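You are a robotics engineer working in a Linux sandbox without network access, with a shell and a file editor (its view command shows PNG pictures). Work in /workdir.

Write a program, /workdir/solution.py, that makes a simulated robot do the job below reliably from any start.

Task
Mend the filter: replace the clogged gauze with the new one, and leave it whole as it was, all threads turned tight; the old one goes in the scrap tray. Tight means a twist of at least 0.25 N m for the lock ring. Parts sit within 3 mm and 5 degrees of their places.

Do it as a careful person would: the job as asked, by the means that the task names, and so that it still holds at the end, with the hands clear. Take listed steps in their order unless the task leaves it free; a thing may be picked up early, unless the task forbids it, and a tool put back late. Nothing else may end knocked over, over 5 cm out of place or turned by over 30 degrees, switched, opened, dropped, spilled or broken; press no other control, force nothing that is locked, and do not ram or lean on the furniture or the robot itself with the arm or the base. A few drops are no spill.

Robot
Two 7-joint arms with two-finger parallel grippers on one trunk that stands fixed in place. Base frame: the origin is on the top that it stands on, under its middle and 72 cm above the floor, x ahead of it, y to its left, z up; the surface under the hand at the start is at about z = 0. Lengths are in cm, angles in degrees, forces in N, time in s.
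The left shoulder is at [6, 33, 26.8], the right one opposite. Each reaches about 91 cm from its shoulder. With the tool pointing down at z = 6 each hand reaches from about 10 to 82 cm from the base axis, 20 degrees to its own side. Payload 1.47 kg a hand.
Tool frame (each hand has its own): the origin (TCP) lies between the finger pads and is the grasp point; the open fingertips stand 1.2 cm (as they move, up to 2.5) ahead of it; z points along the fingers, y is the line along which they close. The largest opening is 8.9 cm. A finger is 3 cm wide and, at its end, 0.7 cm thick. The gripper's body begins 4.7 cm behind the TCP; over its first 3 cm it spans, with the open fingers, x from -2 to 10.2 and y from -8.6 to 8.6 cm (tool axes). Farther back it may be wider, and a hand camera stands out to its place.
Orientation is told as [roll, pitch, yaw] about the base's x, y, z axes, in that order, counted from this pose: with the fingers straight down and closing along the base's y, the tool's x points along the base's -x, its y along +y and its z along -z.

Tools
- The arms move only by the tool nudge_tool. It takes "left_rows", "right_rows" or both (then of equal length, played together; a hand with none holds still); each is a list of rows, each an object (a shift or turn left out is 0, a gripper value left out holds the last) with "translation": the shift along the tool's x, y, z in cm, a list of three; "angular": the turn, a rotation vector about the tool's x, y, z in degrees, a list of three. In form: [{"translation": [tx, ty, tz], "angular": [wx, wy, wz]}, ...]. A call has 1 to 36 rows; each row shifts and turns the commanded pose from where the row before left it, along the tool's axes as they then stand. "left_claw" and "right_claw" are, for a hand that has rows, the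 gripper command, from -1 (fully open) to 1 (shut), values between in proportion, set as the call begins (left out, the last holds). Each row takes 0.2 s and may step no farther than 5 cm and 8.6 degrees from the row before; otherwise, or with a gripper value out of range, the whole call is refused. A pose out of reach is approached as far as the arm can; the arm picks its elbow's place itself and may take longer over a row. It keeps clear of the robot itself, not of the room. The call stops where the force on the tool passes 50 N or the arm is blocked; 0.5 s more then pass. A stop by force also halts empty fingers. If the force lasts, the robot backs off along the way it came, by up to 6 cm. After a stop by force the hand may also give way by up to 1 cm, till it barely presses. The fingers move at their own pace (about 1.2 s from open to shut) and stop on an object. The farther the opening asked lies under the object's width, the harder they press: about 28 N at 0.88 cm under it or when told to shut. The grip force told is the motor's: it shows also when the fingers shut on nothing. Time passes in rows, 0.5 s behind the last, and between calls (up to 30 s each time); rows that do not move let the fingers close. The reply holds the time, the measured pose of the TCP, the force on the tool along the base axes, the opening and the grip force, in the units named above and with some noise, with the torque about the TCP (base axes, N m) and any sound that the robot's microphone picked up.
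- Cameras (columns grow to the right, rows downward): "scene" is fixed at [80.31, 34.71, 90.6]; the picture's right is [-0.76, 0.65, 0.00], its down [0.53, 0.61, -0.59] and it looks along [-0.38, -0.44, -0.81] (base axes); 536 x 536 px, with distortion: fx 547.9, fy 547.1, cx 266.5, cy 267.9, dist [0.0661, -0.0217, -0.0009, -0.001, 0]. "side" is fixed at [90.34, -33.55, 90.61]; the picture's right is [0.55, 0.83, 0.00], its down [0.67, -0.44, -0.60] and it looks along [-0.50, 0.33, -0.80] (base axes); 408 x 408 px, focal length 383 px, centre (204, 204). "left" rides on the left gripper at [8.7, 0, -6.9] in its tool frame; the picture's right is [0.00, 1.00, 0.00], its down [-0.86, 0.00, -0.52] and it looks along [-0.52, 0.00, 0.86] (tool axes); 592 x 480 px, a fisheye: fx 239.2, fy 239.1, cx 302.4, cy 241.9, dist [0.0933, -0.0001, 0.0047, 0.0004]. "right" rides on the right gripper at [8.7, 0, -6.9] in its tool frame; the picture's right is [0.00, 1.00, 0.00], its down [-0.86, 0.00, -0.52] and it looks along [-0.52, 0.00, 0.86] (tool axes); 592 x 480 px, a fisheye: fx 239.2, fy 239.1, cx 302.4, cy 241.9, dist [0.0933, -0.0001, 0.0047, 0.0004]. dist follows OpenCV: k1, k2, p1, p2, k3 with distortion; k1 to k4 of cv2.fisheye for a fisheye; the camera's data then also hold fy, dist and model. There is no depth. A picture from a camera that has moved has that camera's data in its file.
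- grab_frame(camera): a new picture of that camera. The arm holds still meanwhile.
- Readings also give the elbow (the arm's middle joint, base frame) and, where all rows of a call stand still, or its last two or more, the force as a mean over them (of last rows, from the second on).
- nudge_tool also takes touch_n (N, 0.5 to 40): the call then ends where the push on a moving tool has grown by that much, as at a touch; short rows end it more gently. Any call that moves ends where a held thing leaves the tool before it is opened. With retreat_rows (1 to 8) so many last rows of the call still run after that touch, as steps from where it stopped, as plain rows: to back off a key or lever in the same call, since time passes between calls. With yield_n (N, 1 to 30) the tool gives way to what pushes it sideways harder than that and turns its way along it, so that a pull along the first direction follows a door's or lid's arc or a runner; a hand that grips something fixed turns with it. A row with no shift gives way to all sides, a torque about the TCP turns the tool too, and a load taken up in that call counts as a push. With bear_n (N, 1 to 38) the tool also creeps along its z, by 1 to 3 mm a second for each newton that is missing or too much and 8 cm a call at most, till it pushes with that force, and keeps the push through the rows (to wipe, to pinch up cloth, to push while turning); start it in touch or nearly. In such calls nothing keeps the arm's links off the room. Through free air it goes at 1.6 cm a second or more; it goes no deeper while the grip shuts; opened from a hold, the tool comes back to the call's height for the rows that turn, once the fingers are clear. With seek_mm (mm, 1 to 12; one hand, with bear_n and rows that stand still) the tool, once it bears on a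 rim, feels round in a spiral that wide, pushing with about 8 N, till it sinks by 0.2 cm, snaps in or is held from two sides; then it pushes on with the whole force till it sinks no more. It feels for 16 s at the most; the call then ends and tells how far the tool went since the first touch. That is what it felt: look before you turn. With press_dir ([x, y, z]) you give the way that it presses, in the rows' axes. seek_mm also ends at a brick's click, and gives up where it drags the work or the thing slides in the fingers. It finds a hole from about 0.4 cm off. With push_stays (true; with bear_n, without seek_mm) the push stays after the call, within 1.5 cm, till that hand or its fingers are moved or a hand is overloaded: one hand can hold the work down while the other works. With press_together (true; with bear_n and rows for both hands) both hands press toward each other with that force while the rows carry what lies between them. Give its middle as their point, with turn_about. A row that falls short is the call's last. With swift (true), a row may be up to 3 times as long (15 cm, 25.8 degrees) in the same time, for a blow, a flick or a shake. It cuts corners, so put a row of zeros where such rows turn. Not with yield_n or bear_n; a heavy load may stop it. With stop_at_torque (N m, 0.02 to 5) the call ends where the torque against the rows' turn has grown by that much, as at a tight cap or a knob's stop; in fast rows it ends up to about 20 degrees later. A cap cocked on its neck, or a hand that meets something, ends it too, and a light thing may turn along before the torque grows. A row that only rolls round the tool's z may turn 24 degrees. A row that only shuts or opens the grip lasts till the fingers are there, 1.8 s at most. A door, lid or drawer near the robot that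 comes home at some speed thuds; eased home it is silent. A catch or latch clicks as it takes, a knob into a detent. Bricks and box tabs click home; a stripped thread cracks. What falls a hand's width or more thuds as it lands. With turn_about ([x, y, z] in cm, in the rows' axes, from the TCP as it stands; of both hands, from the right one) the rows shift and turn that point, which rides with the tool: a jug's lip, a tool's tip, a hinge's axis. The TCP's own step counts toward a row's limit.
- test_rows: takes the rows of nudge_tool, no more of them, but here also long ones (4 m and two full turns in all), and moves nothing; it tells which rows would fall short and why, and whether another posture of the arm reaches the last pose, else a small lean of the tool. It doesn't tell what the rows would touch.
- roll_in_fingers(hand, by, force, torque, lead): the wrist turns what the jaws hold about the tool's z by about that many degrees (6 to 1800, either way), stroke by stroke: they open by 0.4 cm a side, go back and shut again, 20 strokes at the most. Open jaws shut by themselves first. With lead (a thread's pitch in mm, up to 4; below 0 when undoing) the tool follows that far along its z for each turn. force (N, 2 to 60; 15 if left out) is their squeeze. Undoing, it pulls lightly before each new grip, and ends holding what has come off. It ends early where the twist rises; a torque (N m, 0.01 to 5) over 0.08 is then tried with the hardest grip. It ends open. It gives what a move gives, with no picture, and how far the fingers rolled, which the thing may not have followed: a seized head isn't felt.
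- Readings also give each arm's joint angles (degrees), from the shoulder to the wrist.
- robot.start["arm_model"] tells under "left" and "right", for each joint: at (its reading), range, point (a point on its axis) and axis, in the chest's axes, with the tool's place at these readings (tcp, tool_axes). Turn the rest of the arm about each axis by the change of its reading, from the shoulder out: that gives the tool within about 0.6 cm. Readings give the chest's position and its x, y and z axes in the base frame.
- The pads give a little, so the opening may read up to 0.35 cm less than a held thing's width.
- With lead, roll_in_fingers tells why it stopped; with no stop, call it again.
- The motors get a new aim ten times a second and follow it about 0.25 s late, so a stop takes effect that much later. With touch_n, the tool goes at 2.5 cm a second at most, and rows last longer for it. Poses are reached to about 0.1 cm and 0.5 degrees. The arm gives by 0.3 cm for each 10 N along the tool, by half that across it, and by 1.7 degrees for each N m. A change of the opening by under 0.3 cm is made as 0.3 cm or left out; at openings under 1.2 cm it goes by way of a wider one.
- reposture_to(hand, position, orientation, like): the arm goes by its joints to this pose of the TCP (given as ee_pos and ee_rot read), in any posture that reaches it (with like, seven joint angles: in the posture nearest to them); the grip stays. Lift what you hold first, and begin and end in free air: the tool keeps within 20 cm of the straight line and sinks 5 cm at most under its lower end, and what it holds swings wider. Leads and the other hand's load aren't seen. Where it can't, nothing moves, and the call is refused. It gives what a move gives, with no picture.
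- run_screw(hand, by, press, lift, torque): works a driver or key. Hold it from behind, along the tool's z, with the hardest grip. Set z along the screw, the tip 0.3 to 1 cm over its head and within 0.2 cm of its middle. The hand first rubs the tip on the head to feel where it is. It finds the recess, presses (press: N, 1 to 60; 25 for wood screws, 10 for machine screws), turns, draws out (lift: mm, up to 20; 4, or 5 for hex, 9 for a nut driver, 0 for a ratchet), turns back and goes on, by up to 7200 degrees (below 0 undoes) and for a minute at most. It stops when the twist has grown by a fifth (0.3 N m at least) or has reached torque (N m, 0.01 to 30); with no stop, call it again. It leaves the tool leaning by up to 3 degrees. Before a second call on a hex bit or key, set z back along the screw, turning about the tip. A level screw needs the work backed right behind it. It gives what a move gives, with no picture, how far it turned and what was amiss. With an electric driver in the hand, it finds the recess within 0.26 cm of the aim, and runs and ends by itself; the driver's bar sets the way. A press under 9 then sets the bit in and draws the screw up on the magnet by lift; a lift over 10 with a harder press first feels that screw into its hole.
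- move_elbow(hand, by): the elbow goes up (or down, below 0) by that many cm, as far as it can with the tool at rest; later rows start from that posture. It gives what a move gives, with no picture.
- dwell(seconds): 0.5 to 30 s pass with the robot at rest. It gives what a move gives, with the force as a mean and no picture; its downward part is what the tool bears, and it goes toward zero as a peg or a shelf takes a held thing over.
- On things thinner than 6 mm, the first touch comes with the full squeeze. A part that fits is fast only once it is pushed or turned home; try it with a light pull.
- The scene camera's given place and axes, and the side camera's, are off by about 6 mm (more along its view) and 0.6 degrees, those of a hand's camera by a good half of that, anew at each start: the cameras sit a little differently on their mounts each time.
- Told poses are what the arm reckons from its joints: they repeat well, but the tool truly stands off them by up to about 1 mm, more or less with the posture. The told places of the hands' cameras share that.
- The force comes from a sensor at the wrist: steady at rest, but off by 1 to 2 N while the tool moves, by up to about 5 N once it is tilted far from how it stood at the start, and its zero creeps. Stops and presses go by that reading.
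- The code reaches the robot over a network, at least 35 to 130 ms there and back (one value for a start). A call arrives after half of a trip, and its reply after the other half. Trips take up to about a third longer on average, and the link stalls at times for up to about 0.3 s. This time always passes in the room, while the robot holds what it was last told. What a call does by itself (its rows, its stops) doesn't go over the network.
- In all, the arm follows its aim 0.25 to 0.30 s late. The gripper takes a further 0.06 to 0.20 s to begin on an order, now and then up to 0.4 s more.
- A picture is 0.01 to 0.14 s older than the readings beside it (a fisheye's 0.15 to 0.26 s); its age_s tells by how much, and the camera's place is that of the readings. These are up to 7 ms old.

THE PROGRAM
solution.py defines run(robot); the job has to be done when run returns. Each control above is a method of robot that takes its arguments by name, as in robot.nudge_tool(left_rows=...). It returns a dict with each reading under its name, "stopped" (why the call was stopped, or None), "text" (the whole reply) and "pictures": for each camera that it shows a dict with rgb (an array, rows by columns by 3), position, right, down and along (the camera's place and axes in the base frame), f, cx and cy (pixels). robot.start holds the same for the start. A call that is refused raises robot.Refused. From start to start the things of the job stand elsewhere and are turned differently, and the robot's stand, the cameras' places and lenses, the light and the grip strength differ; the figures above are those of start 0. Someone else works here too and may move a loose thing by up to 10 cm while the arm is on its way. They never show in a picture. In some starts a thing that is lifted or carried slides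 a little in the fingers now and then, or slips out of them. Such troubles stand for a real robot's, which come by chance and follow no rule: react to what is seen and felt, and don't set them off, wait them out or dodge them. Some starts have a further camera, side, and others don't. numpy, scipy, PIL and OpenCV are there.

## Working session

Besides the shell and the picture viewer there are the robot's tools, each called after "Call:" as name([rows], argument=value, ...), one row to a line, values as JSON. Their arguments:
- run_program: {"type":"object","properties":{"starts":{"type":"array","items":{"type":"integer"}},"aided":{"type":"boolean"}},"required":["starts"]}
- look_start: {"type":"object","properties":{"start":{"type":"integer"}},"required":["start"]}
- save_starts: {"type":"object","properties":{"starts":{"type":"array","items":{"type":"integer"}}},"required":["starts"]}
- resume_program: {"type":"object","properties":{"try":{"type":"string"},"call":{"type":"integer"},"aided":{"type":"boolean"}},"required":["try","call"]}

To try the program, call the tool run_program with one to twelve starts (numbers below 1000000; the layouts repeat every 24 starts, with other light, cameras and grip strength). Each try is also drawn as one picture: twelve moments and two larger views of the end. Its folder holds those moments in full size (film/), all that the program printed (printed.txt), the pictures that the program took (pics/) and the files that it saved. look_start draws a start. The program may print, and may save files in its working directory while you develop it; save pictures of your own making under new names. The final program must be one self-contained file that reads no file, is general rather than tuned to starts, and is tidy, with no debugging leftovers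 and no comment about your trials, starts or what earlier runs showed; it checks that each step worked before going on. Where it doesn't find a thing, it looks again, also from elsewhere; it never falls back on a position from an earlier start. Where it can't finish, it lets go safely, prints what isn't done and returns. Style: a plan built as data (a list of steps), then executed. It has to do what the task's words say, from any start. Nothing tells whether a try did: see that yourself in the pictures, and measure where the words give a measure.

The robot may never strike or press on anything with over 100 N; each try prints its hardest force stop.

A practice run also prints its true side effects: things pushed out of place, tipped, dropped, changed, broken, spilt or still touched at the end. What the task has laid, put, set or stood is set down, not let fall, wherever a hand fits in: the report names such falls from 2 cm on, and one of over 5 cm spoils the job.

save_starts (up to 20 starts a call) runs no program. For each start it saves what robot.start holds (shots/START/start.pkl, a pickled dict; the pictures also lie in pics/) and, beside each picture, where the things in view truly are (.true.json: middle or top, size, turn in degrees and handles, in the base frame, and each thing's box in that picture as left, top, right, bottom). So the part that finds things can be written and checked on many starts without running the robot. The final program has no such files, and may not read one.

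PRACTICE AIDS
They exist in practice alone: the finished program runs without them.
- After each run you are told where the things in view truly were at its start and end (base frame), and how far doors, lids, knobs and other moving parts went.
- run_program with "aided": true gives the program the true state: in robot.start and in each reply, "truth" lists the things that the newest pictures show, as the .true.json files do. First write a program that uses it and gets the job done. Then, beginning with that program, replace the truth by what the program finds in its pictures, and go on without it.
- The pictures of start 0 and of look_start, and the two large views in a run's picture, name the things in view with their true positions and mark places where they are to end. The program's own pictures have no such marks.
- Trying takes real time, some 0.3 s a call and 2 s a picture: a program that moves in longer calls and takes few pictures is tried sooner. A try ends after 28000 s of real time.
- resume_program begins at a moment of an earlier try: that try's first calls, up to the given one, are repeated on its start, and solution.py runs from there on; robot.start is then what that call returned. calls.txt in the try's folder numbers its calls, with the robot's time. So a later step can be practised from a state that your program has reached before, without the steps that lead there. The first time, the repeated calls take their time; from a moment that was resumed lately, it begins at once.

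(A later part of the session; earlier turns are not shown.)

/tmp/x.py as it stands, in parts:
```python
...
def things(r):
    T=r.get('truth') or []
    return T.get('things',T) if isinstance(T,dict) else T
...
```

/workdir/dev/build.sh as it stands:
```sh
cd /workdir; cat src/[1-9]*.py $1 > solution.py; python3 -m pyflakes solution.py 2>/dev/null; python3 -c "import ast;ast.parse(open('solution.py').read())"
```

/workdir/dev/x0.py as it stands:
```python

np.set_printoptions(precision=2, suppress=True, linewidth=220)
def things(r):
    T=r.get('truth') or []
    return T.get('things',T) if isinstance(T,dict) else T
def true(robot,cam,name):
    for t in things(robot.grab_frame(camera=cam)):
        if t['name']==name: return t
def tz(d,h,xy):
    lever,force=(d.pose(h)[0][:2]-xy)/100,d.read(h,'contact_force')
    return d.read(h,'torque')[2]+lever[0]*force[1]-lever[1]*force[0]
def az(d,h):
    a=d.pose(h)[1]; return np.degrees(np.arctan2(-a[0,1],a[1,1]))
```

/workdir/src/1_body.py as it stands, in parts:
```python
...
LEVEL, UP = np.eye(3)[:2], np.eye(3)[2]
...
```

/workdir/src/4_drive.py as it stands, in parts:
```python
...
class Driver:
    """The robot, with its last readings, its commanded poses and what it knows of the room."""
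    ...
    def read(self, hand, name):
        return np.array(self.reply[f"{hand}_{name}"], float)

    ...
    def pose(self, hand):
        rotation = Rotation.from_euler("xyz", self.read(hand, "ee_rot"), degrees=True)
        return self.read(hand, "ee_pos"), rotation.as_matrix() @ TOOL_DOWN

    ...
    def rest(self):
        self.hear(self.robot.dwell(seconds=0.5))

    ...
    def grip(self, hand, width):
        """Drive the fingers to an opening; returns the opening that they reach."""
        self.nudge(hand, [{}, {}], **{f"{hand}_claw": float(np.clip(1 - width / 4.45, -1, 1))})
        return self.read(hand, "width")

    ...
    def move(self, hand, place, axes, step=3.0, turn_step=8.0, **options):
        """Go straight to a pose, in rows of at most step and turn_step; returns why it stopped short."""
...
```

Call:
run_program(starts=[56,58,59,61,63,64,66,67,68,70,71,73], aided=true)

```text
start 56: the program ran to its end; ended at 1008 s after 626 calls; force stops 0; side effects: none; picture: runs/042_start56/film.png
truly, at the start (base frame, cm): gauze middle [9.0, 19.6, 2.9], turned -135.0 degrees; filter canister middle [9.0, -15.0, 11.3], turned -90.0 degrees; magnet rod middle [9.0, -15.0, 13.9], turned -90.0 degrees; lock ring middle [9.0, -15.0, 7.3], turned -90.0 degrees; scrap top [5.8, -52.8, 0.4], turned -73.0 degrees; leaflet middle [32.6, -29.2, 13.3], turned -82.0 degrees; magnet stand middle [13.0, 9.0, 1.5], turned -90.0 degrees
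truly, at the end (base frame, cm): gauze middle [8.9, -15.0, 9.9], turned 140.0 degrees; filter canister middle [9.0, -15.0, 11.3], turned -70.0 degrees; magnet rod middle [9.1, -15.0, 13.9], turned -51.0 degrees; lock ring middle [9.0, -15.0, 7.3], turned 179.0 degrees; clogged gauze middle [6.1, -53.0, 3.3], turned 90.0 degrees; scrap top [5.8, -52.8, 0.4], turned -73.0 degrees; scrap tray middle [5.8, -52.8, 1.3], turned -73.0 degrees
The filter is mended.
calls 626 t 1008 cpu 30

start 58: the program ran to its end; ended at 804 s after 463 calls; force stops 0; side effects: none; picture: runs/042_start58/film.png
truly, at the start (base frame, cm): gauze middle [39.0, -29.1, 2.9], turned 138.0 degrees; filter canister middle [41.0, -15.0, 11.3], turned 90.0 degrees; magnet rod middle [41.0, -15.0, 13.9], turned 90.0 degrees; lock ring middle [41.0, -15.0, 7.3], turned 90.0 degrees; scrap top [43.2, 11.5, 0.4], turned 62.0 degrees; magnet stand middle [37.0, -39.0, 1.5], turned 90.0 degrees; leaflet middle [23.0, 7.6, 13.3], turned 90.0 degrees; scrap tray middle [43.2, 11.5, 1.3], turned 62.0 degrees
truly, at the end (base frame, cm): gauze middle [40.9, -15.1, 9.9], turned 120.0 degrees; filter canister middle [41.0, -15.0, 11.3], turned 36.0 degrees; magnet rod middle [41.1, -15.0, 13.9], turned -61.0 degrees; lock ring middle [41.0, -15.0, 7.3], turned 32.0 degrees; clogged gauze middle [42.9, 11.1, 3.3], turned 32.0 degrees; scrap top [43.2, 11.5, 0.4], turned 62.0 degrees
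The filter is mended.
calls 463 t 804 cpu 23

start 59: the program ran to its end; ended at 842 s after 513 calls; force stops 0; side effects: none; picture: runs/042_start59/film.png
truly, at the start (base frame, cm): gauze middle [37.0, -37.7, 2.9], turned 18.0 degrees; filter canister middle [41.0, -5.0, 11.3], turned 90.0 degrees; magnet rod middle [41.0, -5.0, 13.9], turned 90.0 degrees; lock ring middle [41.0, -5.0, 7.3], turned 90.0 degrees; scrap top [47.5, 28.9, 0.4], turned 92.0 degrees; leaflet middle [23.8, 26.8, 13.3], turned 94.0 degrees; scrap tray middle [47.5, 28.9, 1.3], turned 92.0 degrees; magnet stand middle [37.0, -29.0, 1.5], turned 90.0 degrees
truly, at the end (base frame, cm): gauze middle [41.1, -5.0, 9.9], turned 18.0 degrees; filter canister middle [41.0, -5.0, 11.3], turned 5.0 degrees; magnet rod middle [41.1, -5.0, 13.9], turned -6.0 degrees; lock ring middle [41.0, -5.0, 7.3], turned 36.0 degrees; clogged gauze middle [47.1, 29.0, 3.3], turned -179.0 degrees; scrap top [47.5, 28.9, 0.4], turned 92.0 degrees
The filter is mended.
calls 513 t 842 cpu 23

start 61: the program ran to its end; ended at 1076 s after 777 calls; force stops 0; side effects: none; picture: runs/042_start61/film.png
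truly, at the start (base frame, cm): gauze middle [14.5, 4.4, 2.9], turned 113.0 degrees; filter canister middle [16.0, 20.0, 11.3], turned 90.0 degrees; magnet rod middle [16.0, 20.0, 13.9], turned 90.0 degrees; lock ring middle [16.0, 20.0, 7.3], turned 90.0 degrees; scrap top [12.4, 51.6, 0.4], turned 92.0 degrees; scrap tray middle [12.4, 51.6, 1.3], turned 92.0 degrees
truly, at the end (base frame, cm): filter canister middle [16.0, 20.0, 11.3], turned -167.0 degrees; magnet rod middle [23.0, 8.2, 1.0], turned -95.0 degrees; lock ring middle [16.0, 20.0, 7.3], turned -48.0 degrees; clogged gauze middle [11.0, 52.1, 3.3], turned -146.0 degrees; scrap top [12.4, 51.6, 0.4], turned 92.0 degrees; scrap tray middle [12.4, 51.6, 1.3], turned 92.0 degrees
Trouble with the step 'fit the magnet rod': the part has slipped from the right hand.
Trouble with the step 'fit the magnet rod': the magnet rod is not found.
Trouble with the step 'fit the magnet rod': the magnet rod is not found.
Trouble with the step 'fit the magnet rod': the magnet rod is not found.
Trouble with the step 'fit the magnet rod': the magnet rod is not found.
Not done: fit the magnet rod; take the hands away.
calls 777 t 1076 cpu 40

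start 63: the simulator could not run this start; take another

start 64: the program ran to its end; ended at 783 s after 425 calls; force stops 0; side effects: none; picture: runs/042_start64/film.png
truly, at the start (base frame, cm): gauze middle [54.0, -56.5, 2.9], turned 173.0 degrees; filter canister middle [41.0, -15.0, 11.3], turned 90.0 degrees; magnet rod middle [41.0, -15.0, 13.9], turned 90.0 degrees; lock ring middle [41.0, -15.0, 7.3], turned 90.0 degrees; scrap top [43.5, 9.3, 0.4], turned 94.0 degrees; leaflet middle [19.9, 1.2, 13.3], turned 103.0 degrees; scrap tray middle [43.5, 9.3, 1.3], turned 94.0 degrees; magnet stand middle [37.0, -39.0, 1.5], turned 90.0 degrees
truly, at the end (base frame, cm): gauze middle [54.0, -56.5, 2.9], turned 173.0 degrees; filter canister middle [41.1, -15.0, 11.3], turned -69.0 degrees; magnet rod middle [37.1, -39.1, 3.6], turned 180.0 degrees; lock ring middle [41.0, -15.0, 7.9], turned 79.0 degrees; scrap top [43.5, 9.3, 0.4], turned 94.0 degrees
Trouble with the step 'set the canister and ring aside': the part has slipped from the right hand.
Trouble with the step 'set the canister and ring aside': the canister does not come free.
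Trouble with the step 'set the canister and ring aside': the canister does not come free.
Trouble with the step 'set the canister and ring aside': the canister does not come free.
Trouble with the step 'set the canister and ring aside': the canister does not come free.
Not done: set the canister and ring aside; set the flow baffle aside; put the clogged gauze in the scrap tray; fit the new gauze; fit the flow baffle; fit the canister and ring; run the lock ring on; tighten the lock ring; fit the magnet rod; take the hands away.
calls 425 t 783 cpu 27

start 66: the program ran to its end; ended at 1080 s after 725 calls; force stops 0; side effects: none; picture: runs/042_start66/film.png
truly, at the start (base frame, cm): gauze middle [34.2, -22.5, 2.9], turned -5.0 degrees; filter canister middle [41.0, -5.0, 11.3], turned 90.0 degrees; magnet rod middle [41.0, -5.0, 13.9], turned 90.0 degrees; lock ring middle [41.0, -5.0, 7.3], turned 90.0 degrees; scrap top [50.3, 32.0, 0.4], turned 85.0 degrees; leaflet middle [23.0, 23.9, 13.3], turned 88.0 degrees; magnet stand middle [37.0, -29.0, 1.5], turned 90.0 degrees; scrap tray middle [50.3, 32.0, 1.3], turned 85.0 degrees
truly, at the end (base frame, cm): gauze middle [41.0, -5.1, 9.9], turned -103.0 degrees; filter canister middle [41.1, -5.0, 11.3], turned 17.0 degrees; magnet rod middle [41.1, -5.1, 13.9], turned -16.0 degrees; lock ring middle [41.0, -5.0, 7.3], turned -17.0 degrees; clogged gauze middle [49.9, 32.1, 3.3], turned -178.0 degrees; scrap top [50.3, 32.0, 0.4], turned 85.0 degrees
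SLID inhand new gauze lean 0.0 off [0.06 0.06 0.87] tilt 0 width 2.87 force 15.6 call 288
SLID inhand new gauze lean 0.0 off [ 0.05 -0.02  0.92] tilt 1 width 2.84 force 15.8 call 515
MOVED gauze [34.2, -22.5, 2.9] [42.9, 15.1, 2.9] call 526
Trouble with the step 'fit the new gauze': the new gauze does not go in.
The filter is mended.
calls 725 t 1080 cpu 25

start 67: the program ran to its end; ended at 990 s after 641 calls; force stops 0; side effects: none; picture: runs/042_start67/film.png
truly, at the start (base frame, cm): gauze middle [1.7, 8.6, 2.9], turned 93.0 degrees; filter canister middle [9.0, -15.0, 11.3], turned -90.0 degrees; magnet rod middle [9.0, -15.0, 13.9], turned -90.0 degrees; lock ring middle [9.0, -15.0, 7.3], turned -90.0 degrees; scrap top [4.6, -48.8, 0.4], turned -118.0 degrees; leaflet middle [31.9, -32.4, 13.3], turned -77.0 degrees
truly, at the end (base frame, cm): gauze middle [9.1, -15.0, 9.9], turned 95.0 degrees; filter canister middle [9.0, -15.0, 11.3], turned 150.0 degrees; magnet rod middle [9.0, -15.0, 13.9], turned -111.0 degrees; lock ring middle [9.0, -15.0, 7.3], turned -23.0 degrees; clogged gauze middle [4.9, -49.0, 3.3], turned 92.0 degrees; scrap top [4.6, -48.8, 0.4], turned -118.0 degrees; scrap tray middle [4.6, -48.8, 1.3], turned -118.0 degrees
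SLID inhand new gauze lean -25.0 off [ 0.14 -0.05  0.09] tilt 3 width 2.84 force 18.4 call 355
The filter is mended.
calls 641 t 990 cpu 29

start 68: the program ran to its end; ended at 899 s after 545 calls; force stops 0; side effects: none; picture: runs/042_start68/film.png
truly, at the start (base frame, cm): gauze middle [22.1, -3.2, 2.9], turned -66.0 degrees; filter canister middle [11.0, 10.0, 11.3], turned 90.0 degrees; magnet rod middle [11.0, 10.0, 13.9], turned 90.0 degrees; lock ring middle [11.0, 10.0, 7.3], turned 90.0 degrees; scrap top [11.2, 49.0, 0.4], turned 96.0 degrees; scrap tray middle [11.2, 49.0, 1.3], turned 96.0 degrees
truly, at the end (base frame, cm): gauze middle [11.0, 10.0, 9.9], turned -68.0 degrees; filter canister middle [11.0, 9.9, 11.3], turned 135.0 degrees; magnet rod middle [11.0, 9.9, 13.9], turned 84.0 degrees; lock ring middle [11.0, 10.0, 7.3], turned 135.0 degrees; clogged gauze middle [11.1, 49.1, 3.3], turned -159.0 degrees; scrap top [11.2, 49.0, 0.4], turned 96.0 degrees; scrap tray middle [11.2, 49.0, 1.3], turned 96.0 degrees
The filter is mended.
calls 545 t 899 cpu 24

start 70: the program ran to its end; ended at 878 s after 550 calls; force stops 0; side effects: sf gauze on the floor; picture: runs/042_start70/film.png
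truly, at the start (base frame, cm): gauze middle [30.0, 4.1, 2.9], turned -32.0 degrees; filter canister middle [16.0, 20.0, 11.3], turned 90.0 degrees; magnet rod middle [16.0, 20.0, 13.9], turned 90.0 degrees; lock ring middle [16.0, 20.0, 7.3], turned 90.0 degrees; scrap top [20.8, 41.4, 0.4], turned 97.0 degrees; scrap tray middle [20.8, 41.4, 1.3], turned 97.0 degrees; magnet stand middle [12.0, -4.0, 1.5], turned 90.0 degrees
truly, at the end (base frame, cm): gauze middle [78.5, 14.2, -70.5], turned 75.0 degrees; flow baffle middle [27.0, 23.0, 0.9], turned -106.0 degrees; filter canister middle [3.0, 13.9, 3.9], turned 31.0 degrees; magnet rod middle [12.0, -4.0, 3.6], turned 45.0 degrees; lock ring middle [3.0, 13.9, 1.2], turned 140.0 degrees; clogged gauze middle [20.9, 41.0, 3.3], turned 153.0 degrees; scrap top [20.8, 41.4, 0.4], turned 97.0 degrees
Trouble with the step 'fit the new gauze': the part has slipped from the right hand.
MOVED gauze [30.0, 4.1, 2.9] [78.5, 14.2, -70.5] call 322
Trouble with the step 'fit the new gauze': the new gauze is not found.
Trouble with the step 'fit the new gauze': the new gauze is not found.
Trouble with the step 'fit the new gauze': the new gauze is not found.
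Trouble with the step 'fit the new gauze': the new gauze is not found.
Not done: fit the new gauze; fit the flow baffle; fit the canister and ring; run the lock ring on; tighten the lock ring; fit the magnet rod; take the hands away.
calls 550 t 878 cpu 57

start 71: the program ran to its end; ended at 847 s after 514 calls; force stops 0; side effects: none; picture: runs/042_start71/film.png
truly, at the start (base frame, cm): gauze middle [24.4, -0.1, 2.9], turned -1.0 degrees; filter canister middle [16.0, 20.0, 11.3], turned 90.0 degrees; magnet rod middle [16.0, 20.0, 13.9], turned 90.0 degrees; lock ring middle [16.0, 20.0, 7.3], turned 90.0 degrees; scrap top [17.4, 47.1, 0.4], turned 72.0 degrees; scrap tray middle [17.4, 47.1, 1.3], turned 72.0 degrees; magnet stand middle [12.0, -4.0, 1.5], turned 90.0 degrees
truly, at the end (base frame, cm): gauze middle [16.1, 20.0, 9.9], turned 106.0 degrees; flow baffle middle [16.0, 20.0, 13.0], turned -74.0 degrees; filter canister middle [16.0, 20.1, 11.3], turned 29.0 degrees; magnet rod middle [16.0, 20.1, 13.9], turned 89.0 degrees; lock ring middle [16.0, 20.0, 7.3], turned 139.0 degrees; clogged gauze middle [17.0, 47.0, 3.3], turned -135.0 degrees; scrap top [17.4, 47.1, 0.4], turned 72.0 degrees
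The filter is mended.
calls 514 t 847 cpu 24

start 73: the program ran to its end; ended at 974 s after 619 calls; force stops 0; side effects: none; picture: runs/042_start73/film.png
truly, at the start (base frame, cm): gauze middle [1.8, 22.9, 2.9], turned 109.0 degrees; filter canister middle [9.0, -15.0, 11.3], turned -90.0 degrees; magnet rod middle [9.0, -15.0, 13.9], turned -90.0 degrees; lock ring middle [9.0, -15.0, 7.3], turned -90.0 degrees; scrap top [15.5, -47.1, 0.4], turned -90.0 degrees; leaflet middle [35.1, -24.2, 13.3], turned -83.0 degrees; magnet stand middle [13.0, 9.0, 1.5], turned -90.0 degrees; scrap tray middle [15.5, -47.1, 1.3], turned -90.0 degrees
truly, at the end (base frame, cm): gauze middle [9.0, -15.0, 9.9], turned -158.0 degrees; filter canister middle [9.0, -15.1, 11.3], turned -80.0 degrees; magnet rod middle [9.1, -15.0, 13.9], turned -65.0 degrees; lock ring middle [9.0, -15.0, 7.3], turned 74.0 degrees; clogged gauze middle [15.9, -46.9, 3.3], turned 151.0 degrees; scrap top [15.5, -47.1, 0.4], turned -90.0 degrees; scrap tray middle [15.5, -47.1, 1.3], turned -90.0 degrees
The filter is mended.
calls 619 t 974 cpu 29
```

```bash
cd /workdir; echo == 61; grep -v "stroke\|took" runs/042_start61/log.txt | cut -c1-250 | sed -n '/fit the magnet rod/,$p' | head -30; echo == 70; grep -v "stroke" runs/042_start70/log.txt | cut -c1-250 | sed -n '/fit the new gauze/,$p' | head -20; echo == 64; cut -c1-250 runs/042_start64/log.txt | sed -n '/break the lock/,$p' | head -70
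```

```text
== 61
#512 t832 STEP fit the magnet rod
#512 t832 hold right magnet rod 0.0
#518 t841 measure stand knob expected [12.06 -3.98] 6.6 true [12.  -4.   6.6  0. ] error [0.06 0.02] found [12.06 -3.98] score 0.46
   #530 reposture_to heard: thud | stopped (right hand): the held thing left the tool; the commanded pose is now the measured one
#530 t861 STEP fit the magnet rod
#535 t868 measure filter knob expected [16.01 20.01] 16.9 true [23.   8.2  3.1 81. ] error None found None score 0.14
#538 t870 measure filter knob expected [16.01 20.01] 16.9 true [23.   8.2  3.1 81. ] error None found None score 0.13
#541 t873 measure filter knob expected [16.01 20.01] 16.9 true [23.   8.2  3.1 81. ] error None found None score 0.13
#544 t875 measure filter knob expected [16.01 20.01] 16.9 true [23.   8.2  3.1 81. ] error None found None score 0.12
#548 t880 measure stand knob expected [12.06 -3.98] 6.6 true [23.   8.2  3.1 81. ] error None found None score 0.11
#559 t888 measure stand knob expected [12.06 -3.98] 6.6 true [23.   8.2  3.1 81. ] error None found None score 0.09
#570 t896 measure stand knob expected [12.06 -3.98] 6.6 true [23.   8.2  3.1 81. ] error None found None score 0.10
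#581 t903 measure stand knob expected [12.06 -3.98] 6.6 true [23.   8.2  3.1 81. ] error None found None score 0.11
#589 t908 STEP fit the magnet rod
#595 t917 measure filter knob expected [16.01 20.01] 16.9 true [23.   8.2  3.1 81. ] error None found None score 0.12
#598 t919 measure filter knob expected [16.01 20.01] 16.9 true [23.   8.2  3.1 81. ] error None found None score 0.12
#601 t921 measure filter knob expected [16.01 20.01] 16.9 true [23.   8.2  3.1 81. ] error None found None score 0.14
#604 t924 measure filter knob expected [16.01 20.01] 16.9 true [23.   8.2  3.1 81. ] error None found None score 0.14
#608 t929 measure stand knob expected [12.06 -3.98] 6.6 true [23.   8.2  3.1 81. ] error None found None score 0.10
#619 t936 measure stand knob expected [12.06 -3.98] 6.6 true [23.   8.2  3.1 81. ] error None found None score 0.10
#630 t944 measure stand knob expected [12.06 -3.98] 6.6 true [23.   8.2  3.1 81. ] error None found None score 0.11
#641 t951 measure stand knob expected [12.06 -3.98] 6.6 true [23.   8.2  3.1 81. ] error None found None score 0.09
#649 t956 STEP fit the magnet rod
#655 t965 measure filter knob expected [16.01 20.01] 16.9 true [23.   8.2  3.1 81. ] error None found None score 0.12
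#658 t967 measure filter knob expected [16.01 20.01] 16.9 true [23.   8.2  3.1 81. ] error None found None score 0.15
#661 t970 measure filter knob expected [16.01 20.01] 16.9 true [23.   8.2  3.1 81. ] error None found None score 0.13
#664 t972 measure filter knob expected [16.01 20.01] 16.9 true [23.   8.2  3.1 81. ] error None found None score 0.12
#668 t978 measure stand knob expected [12.06 -3.98] 6.6 true [23.   8.2  3.1 81. ] error None found None score 0.10
#679 t985 measure stand knob expected [12.06 -3.98] 6.6 true [23.   8.2  3.1 81. ] error None found None score 0.10
#690 t993 measure stand knob expected [12.06 -3.98] 6.6 true [23.   8.2  3.1 81. ] error None found None score 0.09
== 70
#295 t490 STEP fit the new gauze
#295 t490 hold right new gauze 0.0
   #302 posture off [ 25.   2.  -1. 125.   0.  53.  21.] [-17.   0.  17.  -0.  -1.   0.   1.]
   took right option -150.0 slack 7.0 [ 58.  -2.  -0. 133.   0.  49.  28.] strain 0
#305 t509 measure new gauze gauze expected [30.5  4.5] 5.8 true [30.   4.1  5.8  0. ] error [-0.04  0.02] found [29.96  4.12] score 0.43
   #317 reposture_to heard: thud | stopped (right hand): the held thing left the tool; the commanded pose is now the measured one
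   #317 posture off [  80.   15.   -4.  100.    1.   65. -104.] [-7. -3.  4.  6. -1. -3. 30.]
#317 t531 STEP fit the new gauze
   #318 nudge_tool heard: thud, thud
   took right option 0.0 slack 2.7 [  77.   15.   -0.  100.    0.   65. -104.] strain 1
   #322 MOVED gauze [30.0, 4.1, 2.9] [78.5, 14.2, -70.5]
#322 t537 measure filter gauze expected [15.99 19.99] 12.8 true [20.9 41.   6.2  0. ] error None found None score 0.11
   took right option 0.0 slack 2.7 [  77.   15.   -0.  100.    0.   65. -103.] strain 1
#325 t540 measure filter gauze expected [15.99 19.99] 12.8 true [20.9 41.   6.2  0. ] error None found None score 0.11
   took right option 105.0 slack 2.5 [ 86.  18.  -6.  96.   2.  66. 154.] strain 14
#329 t548 measure filter gauze expected [15.99 19.99] 12.8 true [20.9 41.   6.2  0. ] error None found None score 0.07
   took right option 105.0 slack 2.5 [ 86.  18.  -6.  96.   2.  66. 154.] strain 14
#332 t550 measure filter gauze expected [15.99 19.99] 12.8 true [20.9 41.   6.2  0. ] error None found None score 0.06
   took right option -60.0 slack 7.8 [ 55.  -1.  -0. 132.   0.  49. -65.] strain 1
#335 t557 measure new gauze gauze expected [29.96  4.12] 5.8 true [20.9 41.   6.2  0. ] error None found None score 0.01
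== 64
#92 t154 STEP break the lock ring loose
   took right option -45.0 slack 3.9 [   4.   12.   -0.  112.   32.   90. -141.] strain 50
#96 t159 measure filter canister expected [ 41.05 -15.01] 15.2 true [ 41.  -15.   15.2   0. ] error [ 0.05 -0.09] found [ 41.05 -15.09] score 0.41
#111 t177 twist [-0.01  0.   -0.03]
#116 t187 STEP run the lock ring off
   took right option -150.0 slack 4.3 [ 34. -15.  -7. 130.  -2.  65.  -1.] strain 16
#120 t195 measure filter canister expected [ 41.05 -15.01] 15.2 true [ 41.  -15.   15.2   0. ] error [ 0.07 -0.01] found [ 41.07 -15.01] score 0.44
#131 t216 stroke 300 10.93 None [  30.   -3.   -3.  142.   -0.   41. -153.]
#137 t233 stroke 300 11.08 None [  22.   -3.    5.  142.    1.   41. -154.]
#143 t249 stroke 300 11.25 None [  18.   -4.    9.  142.    1.   42. -154.]
#149 t266 stroke 300 11.38 None [  16.   -4.   11.  142.    1.   42. -154.]
#155 t282 stroke 300 11.37 None [  15.   -4.   12.  142.    1.   42. -154.]
#158 t287 STEP set the canister and ring aside
#158 t287 hold right canister 0.0
   took right option 0.0 slack 5.1 [  27.   -7.   -3.  122.   -0.   65. -156.] strain 6
#162 t290 measure filter canister expected [ 41.05 -15.01] 15.2 true [ 41.1 -15.   15.2   0. ] error [-0.09 -0.03] found [ 41.01 -15.03] score 0.46
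   #171 nudge_tool stopped in row 8 (right hand): the held thing left the tool; the commanded pose is now the measured one
#173 t308 STEP run the lock ring off
#173 t308 STEP set the canister and ring aside
   no room right ('canister',)
   took right option 60.0 slack 5.2 [ 29.  -8.   1. 123.   0.  64. 150.] strain 2
#234 t390 measure filter canister expected [ 41.05 -15.01] 15.2 true [ 40.9 -15.   15.2   0. ] error [ 0.01 -0.17] found [ 40.91 -15.17] score 0.46
#234 t390 hold right canister 0.0
   took right option -60.0 slack 5.2 [ 28. -14.  -7. 130.  -2.  65. -98.] strain 15
#238 t398 measure filter canister expected [ 41.05 -15.01] 15.2 true [ 40.9 -15.   15.2   0. ] error [-0.05  0.05] found [ 40.85 -14.95] score 0.43
#253 t420 STEP run the lock ring off
   took right option -150.0 slack 4.3 [ 35. -15.  -7. 130.  -2.  65.  -1.] strain 17
#257 t426 measure filter canister expected [ 41.05 -15.01] 15.2 true [ 40.9 -15.   15.2   0. ] error [ 0.09 -0.05] found [ 40.99 -15.05] score 0.43
#266 t445 stroke 300 11.37 None [  32.   -4.   -5.  142.   -0.   42. -152.]
#272 t461 stroke 300 11.37 None [  26.   -4.    2.  142.    0.   42. -153.]
#278 t478 stroke 300 11.33 None [  21.   -4.    6.  142.    1.   42. -153.]
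#284 t494 stroke 300 11.36 None [  19.   -4.    8.  142.    1.   42. -154.]
#290 t510 stroke 300 11.37 None [  17.   -4.   10.  142.    1.   42. -154.]
#293 t515 STEP set the canister and ring aside
#293 t515 hold right canister 0.0
   took right option -60.0 slack 5.2 [ 25. -14.  -4. 129.  -1.  65. -98.] strain 9
#297 t519 measure filter canister expected [ 41.05 -15.01] 15.2 true [ 40.9 -15.   15.2   0. ] error [0.01 0.07] found [ 40.91 -14.93] score 0.45
#310 t540 STEP run the lock ring off
   took right option -150.0 slack 4.3 [ 34. -15.  -7. 130.  -2.  65.  -1.] strain 16
#314 t546 measure filter canister expected [ 41.05 -15.01] 15.2 true [ 41.  -15.   15.2   0. ] error [0.09 0.05] found [ 41.09 -14.95] score 0.46
#323 t565 stroke 300 11.37 None [  31.   -4.   -4.  142.   -0.   42. -153.]
#329 t582 stroke 300 11.3 None [  25.   -4.    3.  142.   -0.   42. -153.]
   #331 nudge_tool stopped in row 24 (right hand): the held thing left the tool; the commanded pose is now the measured one
#335 t598 stroke 300 11.38 None [  20.   -4.    7.  142.    1.   42. -153.]
#341 t614 stroke 300 11.38 None [  18.   -4.   10.  142.    1.   42. -153.]
#347 t630 stroke 300 11.37 None [  16.   -4.   11.  142.    1.   42. -154.]
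#350 t634 STEP set the canister and ring aside
#350 t634 hold right canister 0.0
   took right option 0.0 slack 5.2 [  27.   -7.   -3.  122.   -0.   65. -155.] strain 6
#354 t638 measure filter canister expected [ 41.05 -15.01] 15.2 true [ 41.  -14.9  15.2   0. ] error [-0.05 -0.05] found [ 40.95 -14.95] score 0.44
#365 t657 STEP run the lock ring off
   took right option -150.0 slack 4.3 [ 34. -15.  -6. 130.  -2.  65.  -1.] strain 15
#369 t664 measure filter canister expected [ 41.05 -15.01] 15.2 true [ 41.  -14.9  15.2   0. ] error [ 0.07 -0.05] found [ 41.07 -14.95] score 0.45
#378 t683 stroke 300 11.36 None [  31.   -4.   -4.  142.   -0.   42. -152.]
#386 t701 stroke 300 11.35 None [  25.   -4.    2.  142.    0.   42. -153.]
#392 t717 stroke 300 11.37 None [  21.   -4.    7.  142.    1.   42. -154.]
#398 t734 stroke 300 11.38 None [  18.   -4.   10.  142.    1.   42. -154.]
#404 t750 stroke 300 11.38 None [  16.   -4.   11.  142.    1.   42. -154.]
#407 t754 STEP set the canister and ring aside
#407 t754 hold right canister 0.0
   took right option 0.0 slack 5.2 [  28.   -7.   -4.  123.   -0.   64. -155.] strain 8
#411 t758 measure filter canister expected [ 41.05 -15.01] 15.2 true [ 41.  -14.9  15.2   0. ] error [-0.05 -0.05] found [ 40.95 -14.95] score 0.43
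```

```bash
cd /workdir && for r in runs/042_*; do echo "== $r"; grep -h "inhand" $r/log.txt | sed 's/inhand //; s/lean //; s/off //' | awk '{printf "%s; ", $0} END {print ""}' | sed 's/  */ /g' | cut -c1-1500; done
```

```text
== runs/042_start56
#86 magnet rod 0.0 [ 0.09 -0.04 -0.05] tilt 0 width 2.37 force 18.7; #239 canister 0.0 [-0.07 -0.01 0.07] tilt 0 width 4.33 force 19.3; #244 canister 0.0 [-0.02 -0. 0.11] tilt 1 width 4.33 force 19.2; #280 flow baffle 0.0 [ 0.07 -0.04 0.05] tilt 0 width 3.16 force 18.4; #283 flow baffle 0.0 [ 0.05 -0.04 0.08] tilt 0 width 3.16 force 18.8; #329 clogged gauze 20.0 [ 0. 0.02 -0.02] tilt 0 width 2.88 force 18.7; #370 new gauze -25.0 [ 0.06 0.01 -0.07] tilt 0 width 2.88 force 18.2; #409 flow baffle 0.0 [ 0.11 -0.02 -0.05] tilt 0 width 3.08 force 18.4; #449 canister 0.0 [-0.01 0. 0.05] tilt 0 width 4.33 force 19.1; #587 magnet rod 0.0 [0.06 0.04 0.04] tilt 1 width 2.37 force 19.1; 
== runs/042_start58
#76 magnet rod 0.0 [-0.02 0. -0. ] tilt 0 width 2.35 force 17.9; #171 canister 0.0 [0.05 0.01 0. ] tilt 1 width 4.25 force 16.3; #174 canister 0.0 [0.15 0.01 0.06] tilt 1 width 4.25 force 16.7; #206 flow baffle 0.0 [0.08 0.02 0.03] tilt 1 width 3.17 force 17.9; #209 flow baffle 0.0 [0.09 0.05 0.02] tilt 1 width 3.17 force 18.1; #236 clogged gauze 0.0 [ 0.06 -0.03 -0.06] tilt 0 width 2.88 force 17.9; #266 new gauze 0.0 [0.03 0.01 0.05] tilt 0 width 2.88 force 15.8; #294 flow baffle 0.0 [ 0.13 -0.03 -0.03] tilt 0 width 3.12 force 18.7; #335 canister 0.0 [ 0.02 0.03 -0.06] tilt 0 width 4.32 force 16.5; #442 magnet rod 0.0 [0.14 0.06 0.05] tilt 1 width 2.35 force 17.9; 
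== runs/042_start59
#74 magnet rod 0.0 [-0.03 -0.02 -0.01] tilt 0 width 2.35 force 16.9; #169 canister 0.0 [-0.12 0.05 0.02] tilt 0 width 4.25 force 17.5; #173 canister 0.0 [-0.15 -0.01 0.04] tilt 0 width 4.25 force 18.2; #209 flow baffle 0.0 [ 0.07 -0.01 -0.08] tilt 0 width 3.12 force 17.7; #212 flow baffle 0.0 [ 0.01 0.03 -0.06] tilt 0 width 3.12 force 17.5; #256 clogged gauze 0.0 [0.07 0.02 0.03] tilt 1 width 2.88 force 17.3; #301 new gauze 0.0 [-0.13 0.06 0.03] tilt 0 width 2.84 force 18.0; #349 flow baffle 0.0 [-0.07 0.03 -0.04] tilt 0 width 3.12 force 17.9; #383 canister 0.0 [-0.12 -0.03 0.02] tilt 0 width 4.25 force 17.5; #482 magnet rod 0.0 [ 0.06 -0.05 -0.04] tilt 1 width 2.35 force 17.4; 
== runs/042_start61
#96 magnet rod 0.0 [ 0.05 -0.01 -0.08] tilt 0 width 2.35 force 20.1; #208 canister 0.0 [-0.06 -0.01 0. ] tilt 0 width 4.32 force 20.3; #212 canister 0.0 [-0.11 0.02 0.04] tilt 0 width 4.32 force 20.6; #244 flow baffle 0.0 [-0.08 0.04 0.09] tilt 0 width 3.17 force 19.3; #248 flow baffle 0.0 [-0.07 0.06 0.03] tilt 0 width 3.17 force 20.2; #291 clogged gauze 20.0 [-0.05 -0. -0.03] tilt 0 width 2.88 force 20.1; #298 clogged gauze 20.0 [ 0.02 0.04 -0. ] tilt 0 width 2.88 force 20.2; #338 new gauze 0.0 [-0.09 0.01 -0.08] tilt 0 width 2.88 force 19.6; #378 flow baffle 0.0 [ 0.04 -0.02 -0. ] tilt 1 width 3.12 force 20.1; #412 canister 0.0 [-0.05 0.05 0.03] tilt 0 width 4.28 force 20.4; 
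== runs/042_start64
#76 magnet rod 0.0 [-0.08 -0.01 -0.02] tilt 0 width 2.36 force 15.5; 
== runs/042_start66
#73 magnet rod 0.0 [0.06 0.05 0.01] tilt 0 width 2.38 force 16.8; #166 canister 0.0 [-0.23 0.02 0.09] tilt 0 width 4.22 force 18.5; #170 canister 0.0 [-0.12 0.03 0.05] tilt 0 width 4.22 force 18.8; #207 flow baffle 0.0 [-0.01 0.08 -0.01] tilt 0 width 3.14 force 16.2; #211 flow baffle 0.0 [-0.04 0.05 -0.26] tilt 0 width 3.07 force 15.5; #250 clogged gauze 0.0 [ 0.04 -0.01 -0.03] tilt 1 width 2.87 force 15.7; #288 new gauze 0.0 [0.06 0.06 0.87] tilt 0 width 2.87 force 15.6; #515 new gauze 0.0 [ 0.05 -0.02 0.92] tilt 1 width 2.84 force 15.8; #544 new gauze 0.0 [ 0.13 0.01 -0.06] tilt 0 width 2.87 force 16.1; #575 flow baffle 0.0 [ 0.07 -0.02 0. ] tilt 0 width 3.07 force 16.9; #609 canister 0.0 [-0.01 0.02 -0.05] tilt 0 width 4.22 force 16.4; #704 magnet rod 0.0 [ 0. 0.06 -0.03] tilt 0 width 2.38 force 15.6; 
== runs/042_start67
#77 magnet rod 0.0 [ 0.11 -0.07 -0. ] tilt 0 width 2.36 force 17.5; #239 canister 0.0 [ 0.03 -0.05 -0.01] tilt 0 width 4.28 force 16.8; #245 canister 0.0 [ 0.01 0.05 -0.01] tilt 0 width 4.28 force 16.5; #279 flow baffle 0.0 [0.04 0.02 0.03] tilt 0 width 3.17 force 18.2; #282 flow baffle 0.0 [0.13 0.01 0.01] tilt 0 width 3.17 force 18.4; #320 clogged gauze 20.0 [ 0. 0.07 -0.1 ] tilt 0 width 2.88 force 16.6; #355 new gauze -25.0 [ 0.14 -0.05 0.09] tilt 3 width 2.84 force 18.4; #416 flow baffle 0.0 [ 0.01 0.01 -0.11] tilt 0 width 3.11 force 15.3; #450 canister 0.0 [ 0.08 -0.05 -0.08] tilt 0 width 4.28 force 18.2; #593 magnet rod 0.0 [ 0.09 -0.07 0.07] tilt 1 width 2.36 force 18.0; 
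== runs/042_start68
#86 magnet rod 0.0 [-0.11 0.04 -0.02] tilt 0 width 2.41 force 17.2; #193 canister 0.0 [ 0.12 -0.02 -0.03] tilt 0 width 4.32 force 16.7; #196 canister 0.0 [ 0.11 -0. 0.02] tilt 0 width 4.32 force 16.6; #238 flow baffle 0.0 [ 0.07 -0.03 -0.09] tilt 0 width 3.13 force 15.6; #241 flow baffle 0.0 [ 0.11 0. -0.17] tilt 0 width 3.13 force 16.1; #280 clogged gauze 20.0 [ 0. -0.04 -0.1 ] tilt 1 width 2.89 force 15.6; #320 new gauze 0.0 [-0.07 -0.02 0.04] tilt 0 width 2.86 force 15.0; #352 flow baffle 0.0 [-0.02 -0. -0.08] tilt 0 width 3.09 force 16.3; #397 canister 0.0 [-0.02 0. 0.05] tilt 0 width 4.32 force 15.8; #511 magnet rod 0.0 [ 0.01 -0.01 -0.07] tilt 1 width 2.41 force 18.5; 
== runs/042_start70
#85 magnet rod 0.0 [ 0.05 -0.01 -0.03] tilt 0 width 2.39 force 18.0; #198 canister 0.0 [-0.03 -0.01 -0.01] tilt 0 width 4.31 force 16.4; #203 canister 0.0 [-0.13 0.01 -0.06] tilt 0 width 4.31 force 16.4; #239 flow baffle 0.0 [-0.01 0.01 0.03] tilt 2 width 3.16 force 15.5; #243 flow baffle 0.0 [ 0.06 0.02 -0. ] tilt 2 width 3.16 force 16.2; #278 clogged gauze 20.0 [0.05 0.02 0.06] tilt 0 width 2.88 force 16.6; 
== runs/042_start71
#85 magnet rod 0.0 [0.04 0.01 0.1 ] tilt 0 width 2.39 force 17.6; #193 canister 0.0 [ 0.1 0.05 -0.06] tilt 0 width 4.31 force 17.8; #196 canister 0.0 [ 0.12 -0.02 -0.04] tilt 0 width 4.31 force 18.0; #230 flow baffle 0.0 [ 0.11 0.04 -0.03] tilt 0 width 3.15 force 17.8; #234 flow baffle 0.0 [ 0.05 0.07 -0.05] tilt 0 width 3.15 force 17.8; #275 clogged gauze 20.0 [ 0.15 -0.05 0.04] tilt 0 width 2.89 force 18.3; #311 new gauze 0.0 [-0.03 0.09 0. ] tilt 1 width 2.89 force 18.4; #344 flow baffle 0.0 [0.07 0.05 0.01] tilt 0 width 3.12 force 17.2; #378 canister 0.0 [0.08 0.01 0.04] tilt 0 width 4.28 force 18.5; #494 magnet rod 0.0 [ 0.03 -0.01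 -0.01] tilt 1 width 2.39 force 17.7; 
== runs/042_start73
#75 magnet rod 0.0 [-0.07 -0.02 -0.04] tilt 0 width 2.38 force 17.8; #220 canister 0.0 [-0.08 0.01 0.06] tilt 0 width 4.22 force 16.5; #223 canister 0.0 [-0.04 -0.02 0.05] tilt 1 width 4.22 force 16.4; #257 flow baffle 0.0 [-0.07 0.01 -0.03] tilt 0 width 3.17 force 17.7; #261 flow baffle 0.0 [-0.07 0.03 0.02] tilt 0 width 3.17 force 18.2; #306 clogged gauze 20.0 [ 0.03 -0.03 0.06] tilt 1 width 2.87 force 18.0; #342 new gauze 45.0 [ 0.03 -0.02 0.08] tilt 0 width 2.87 force 18.5; #375 flow baffle 0.0 [-0.01 -0. -0.05] tilt 0 width 3.17 force 18.5; #407 canister 0.0 [0.1 0.05 0.06] tilt 0 width 4.22 force 18.9; #584 magnet rod 0.0 [ 0.06 0.06 -0.04] tilt 1 width 2.41 force 17.8; 
```

View /workdir/runs/042_start61/film.png

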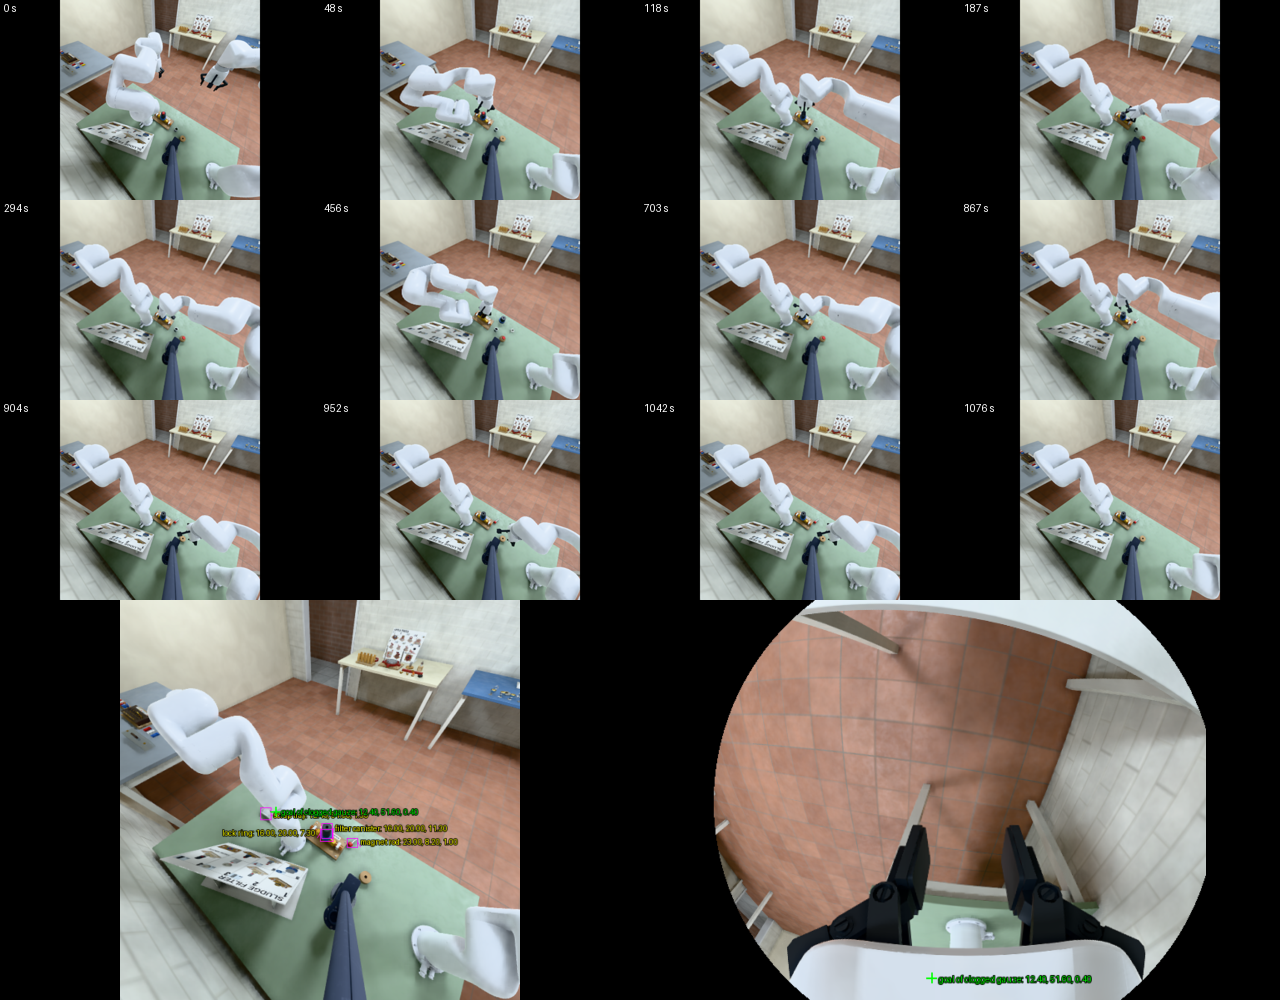

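```bash
cd /workdir && sed -n '517,533p' runs/042_start61/calls.txt | cut -c1-300; echo; sed -n '304,320p' runs/042_start70/calls.txt | cut -c1-300; echo; sed -n '162,174p;238,253p' runs/042_start64/calls.txt | cut -c1-260
```

```text
517 847.0 s nudge_tool
518 848.1 s dwell
519 849.1 s nudge_tool
520 850.2 s dwell
521 852.5 s nudge_tool
522 855.9 s nudge_tool
523 859.3 s nudge_tool
524 861.2 s reposture_to
525 862.9 s nudge_tool
526 864.5 s nudge_tool
527 866.7 s reposture_to
528 867.8 s dwell
529 867.9 s grab_frame
530 869.3 s reposture_to
531 870.4 s dwell
532 870.5 s grab_frame
533 871.8 s reposture_to

304 508.9 s dwell
305 509.1 s grab_frame
306 510.1 s nudge_tool
307 511.2 s nudge_tool
308 512.3 s dwell
309 514.5 s nudge_tool
310 515.4 s nudge_tool
311 516.5 s dwell
312 517.4 s nudge_tool
313 518.5 s dwell
314 520.6 s nudge_tool
315 524.0 s nudge_tool
316 528.1 s nudge_tool
317 531.0 s reposture_to
318 532.9 s nudge_tool
319 534.5 s nudge_tool
320 536.1 s reposture_to

162 290.5 s grab_frame
163 291.6 s nudge_tool
164 292.5 s nudge_tool
165 293.6 s dwell
166 295.9 s nudge_tool
167 296.7 s nudge_tool
168 297.7 s dwell
169 299.3 s nudge_tool
170 302.4 s nudge_tool
171 304.2 s nudge_tool
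172 305.8 s nudge_tool
173 308.3 s nudge_tool
174 309.3 s nudge_tool
238 397.9 s grab_frame
239 399.0 s nudge_tool
240 399.9 s nudge_tool
241 401.0 s dwell
242 403.3 s nudge_tool
243 404.1 s nudge_tool
244 405.1 s dwell
245 405.9 s nudge_tool
246 407.1 s dwell
247 407.8 s nudge_tool
248 408.9 s dwell
249 410.8 s nudge_tool
250 413.3 s nudge_tool
251 414.6 s nudge_tool
252 416.2 s nudge_tool
253 420.3 s nudge_tool
```

```bash
cd /workdir && cat > dev/x6.py <<'EOF'

def run(robot):
    d=Driver(robot); h='right'
    def st(tag):
        T={t['name']:t for t in things(robot.grab_frame(camera=h))}
        print('   ',tag,'z %.2f'%d.pose(h)[0][2],[(n[-8:],T[n]['centre'],T[n]['yaw'],T[n]['tilt']) for n in ('filter canister','lock ring','flow baffle','clogged gauze') if n in T],'F',d.read(h,'contact_force'),'T',d.read(h,'torque'),'w',d.read(h,'width'),d.read(h,'finger_force'),flush=True)
        return T
    p,R=d.pose(h); st('start')
    d.grip(h,3.4); st('gripped')
    for k in range(1,14):
        s=d.move(h,p+UP*0.2*k,R,step=0.1); d.rest(); st('lift %.1f %s'%(0.2*k,s))
        if d.read(h,'contact_force')[2]<-14: break
EOF
cat dev/x0.py dev/x6.py > /tmp/x.py; sh dev/build.sh /tmp/x.py; grep -c REFUSED runs/042_start64/log.txt; sed -n '1,/break the lock/p' runs/042_start64/log.txt | grep -c REFUSED
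```

```text
0
0
```

Call:
resume_program(try="runs/042_start64", call=168, aided=true)

```text
start 64: the program ran to its end; ended at 328 s after 42 calls; force stops 0; side effects: sf bowl is still touched; picture: runs/043_start64/film.png
truly, at the start (base frame, cm): gauze middle [54.0, -56.5, 2.9], turned 173.0 degrees; filter canister middle [41.0, -15.0, 11.3], turned 90.0 degrees; magnet rod middle [41.0, -15.0, 13.9], turned 90.0 degrees; lock ring middle [41.0, -15.0, 7.3], turned 90.0 degrees; scrap top [43.5, 9.3, 0.4], turned 94.0 degrees; leaflet middle [19.9, 1.2, 13.3], turned 103.0 degrees; scrap tray middle [43.5, 9.3, 1.3], turned 94.0 degrees; magnet stand middle [37.0, -39.0, 1.5], turned 90.0 degrees
truly, at the end (base frame, cm): gauze middle [54.0, -56.5, 2.9], turned 173.0 degrees; filter canister middle [41.0, -15.0, 13.9], turned 109.0 degrees; magnet rod middle [37.1, -39.1, 3.6], turned 180.0 degrees; lock ring middle [41.0, -15.0, 9.9], turned 114.0 degrees; scrap top [43.5, 9.3, 0.4], turned 94.0 degrees; leaflet middle [19.9, 1.2, 13.3], turned 103.0 degrees; magnet stand middle [37.0, -39.0, 1.5], turned 90.0 degrees; scrap tray middle [43.5, 9.3, 1.3], turned 94.0 degrees
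'canister', [41.1, -15.0, 11.3], 109.0, 0), ('ock ring', [41.0, -15.0, 7.9], 114.0, 0)] F [ 0.3 -0.1 -0.6] T [ 0.01  0.06 -0.01] w 6.51 0.1
    gripped z 14.10 [('canister', [41.1, -15.0, 11.3], 109.0, 0), ('ock ring', [41.0, -15.0, 7.9], 114.0, 0)] F [ 0.2 -0.1 -0.8] T [ 0.02  0.05 -0.01] w 4.31 27.2
    lift 0.2 None z 14.24 [('canister', [41.0, -15.0, 11.5], 109.0, 0), ('ock ring', [41.0, -15.0, 7.9], 114.0, 0)] F [ 0.2  0.  -1.3] T [ 0.    0.06 -0.02] w 4.31 27.2
    lift 0.4 None z 14.49 [('canister', [41.0, -15.1, 11.7], 109.0, 0), ('ock ring', [41.0, -15.0, 7.9], 114.0, 0)] F [-0.1  0.4 -1.1] T [-0.06  0.   -0.02] w 4.31 27.1
    lift 0.6 None z 14.64 [('canister', [41.0, -15.1, 11.9], 109.0, 0), ('ock ring', [41.0, -15.0, 7.9], 114.0, 0)] F [ 0.3 -0.3 -1.1] T [ 0.04  0.06 -0.01] w 4.31 27.6
    lift 0.8 None z 14.83 [('canister', [41.0, -15.1, 12.1], 109.0, 0), ('ock ring', [41.0, -15.0, 8.1], 114.0, 0)] F [ 0.   0.1 -1.6] T [-0.02  0.02 -0.02] w 4.31 27.7
    lift 1.0 None z 15.01 [('canister', [41.0, -15.0, 12.2], 109.0, 0), ('ock ring', [41.0, -15.0, 8.3], 114.0, 0)] F [-0.1  0.  -1.5] T [-0.01  0.   -0.01] w 4.31 27.2
    lift 1.2 None z 15.26 [('canister', [41.0, -15.0, 12.5], 109.0, 0), ('ock ring', [41.0, -15.0, 8.5], 114.0, 0)] F [ 0.3 -0.3 -1.5] T [ 0.04  0.07 -0.02] w 4.31 27.1
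    lift 1.4 None z 15.47 [('canister', [41.0, -15.0, 12.7], 109.0, 0), ('ock ring', [41.0, -15.0, 8.7], 114.0, 0)] F [ 0.1 -0.3 -1.7] T [ 0.04  0.04 -0.02] w 4.31 27.4
    lift 1.6 None z 15.61 [('canister', [41.0, -15.0, 12.8], 109.0, 0), ('ock ring', [41.0, -15.0, 8.9], 114.0, 0)] F [ 0.  -0.1 -1.5] T [ 0.    0.02 -0.02] w 4.31 27.8
    lift 1.8 None z 15.87 [('canister', [41.0, -15.0, 13.1], 109.0, 0), ('ock ring', [41.0, -15.0, 9.1], 114.0, 0)] F [ 0.2  0.1 -1.8] T [-0.03  0.04 -0.02] w 4.31 27.5
    lift 2.0 None z 16.02 [('canister', [41.0, -15.0, 13.3], 109.0, 0), ('ock ring', [41.0, -15.0, 9.3], 114.0, 0)] F [ 0.2 -0.1 -1.6] T [ 0.01  0.03 -0.02] w 4.31 27.6
    lift 2.2 None z 16.27 [('canister', [41.0, -15.0, 13.5], 109.0, 0), ('ock ring', [41.0, -15.0, 9.5], 114.0, 0)] F [ 0.4 -0.2 -1.4] T [ 0.02  0.06 -0.02] w 4.31 27.7
    lift 2.4 None z 16.46 [('canister', [41.0, -15.1, 13.7], 109.0, 0), ('ock ring', [41.0, -15.0, 9.7], 114.0, 0)] F [ 0.2  0.1 -1.5] T [-0.03  0.05 -0.02] w 4.31 28.0
    lift 2.6 None z 16.63 [('canister', [41.0, -15.0, 13.9], 109.0, 0), ('ock ring', [41.0, -15.0, 9.9], 114.0, 0)] F [ 0.1  0.  -1.5] T [-0.01  0.03 -0.01] w 4.31 27.3
```

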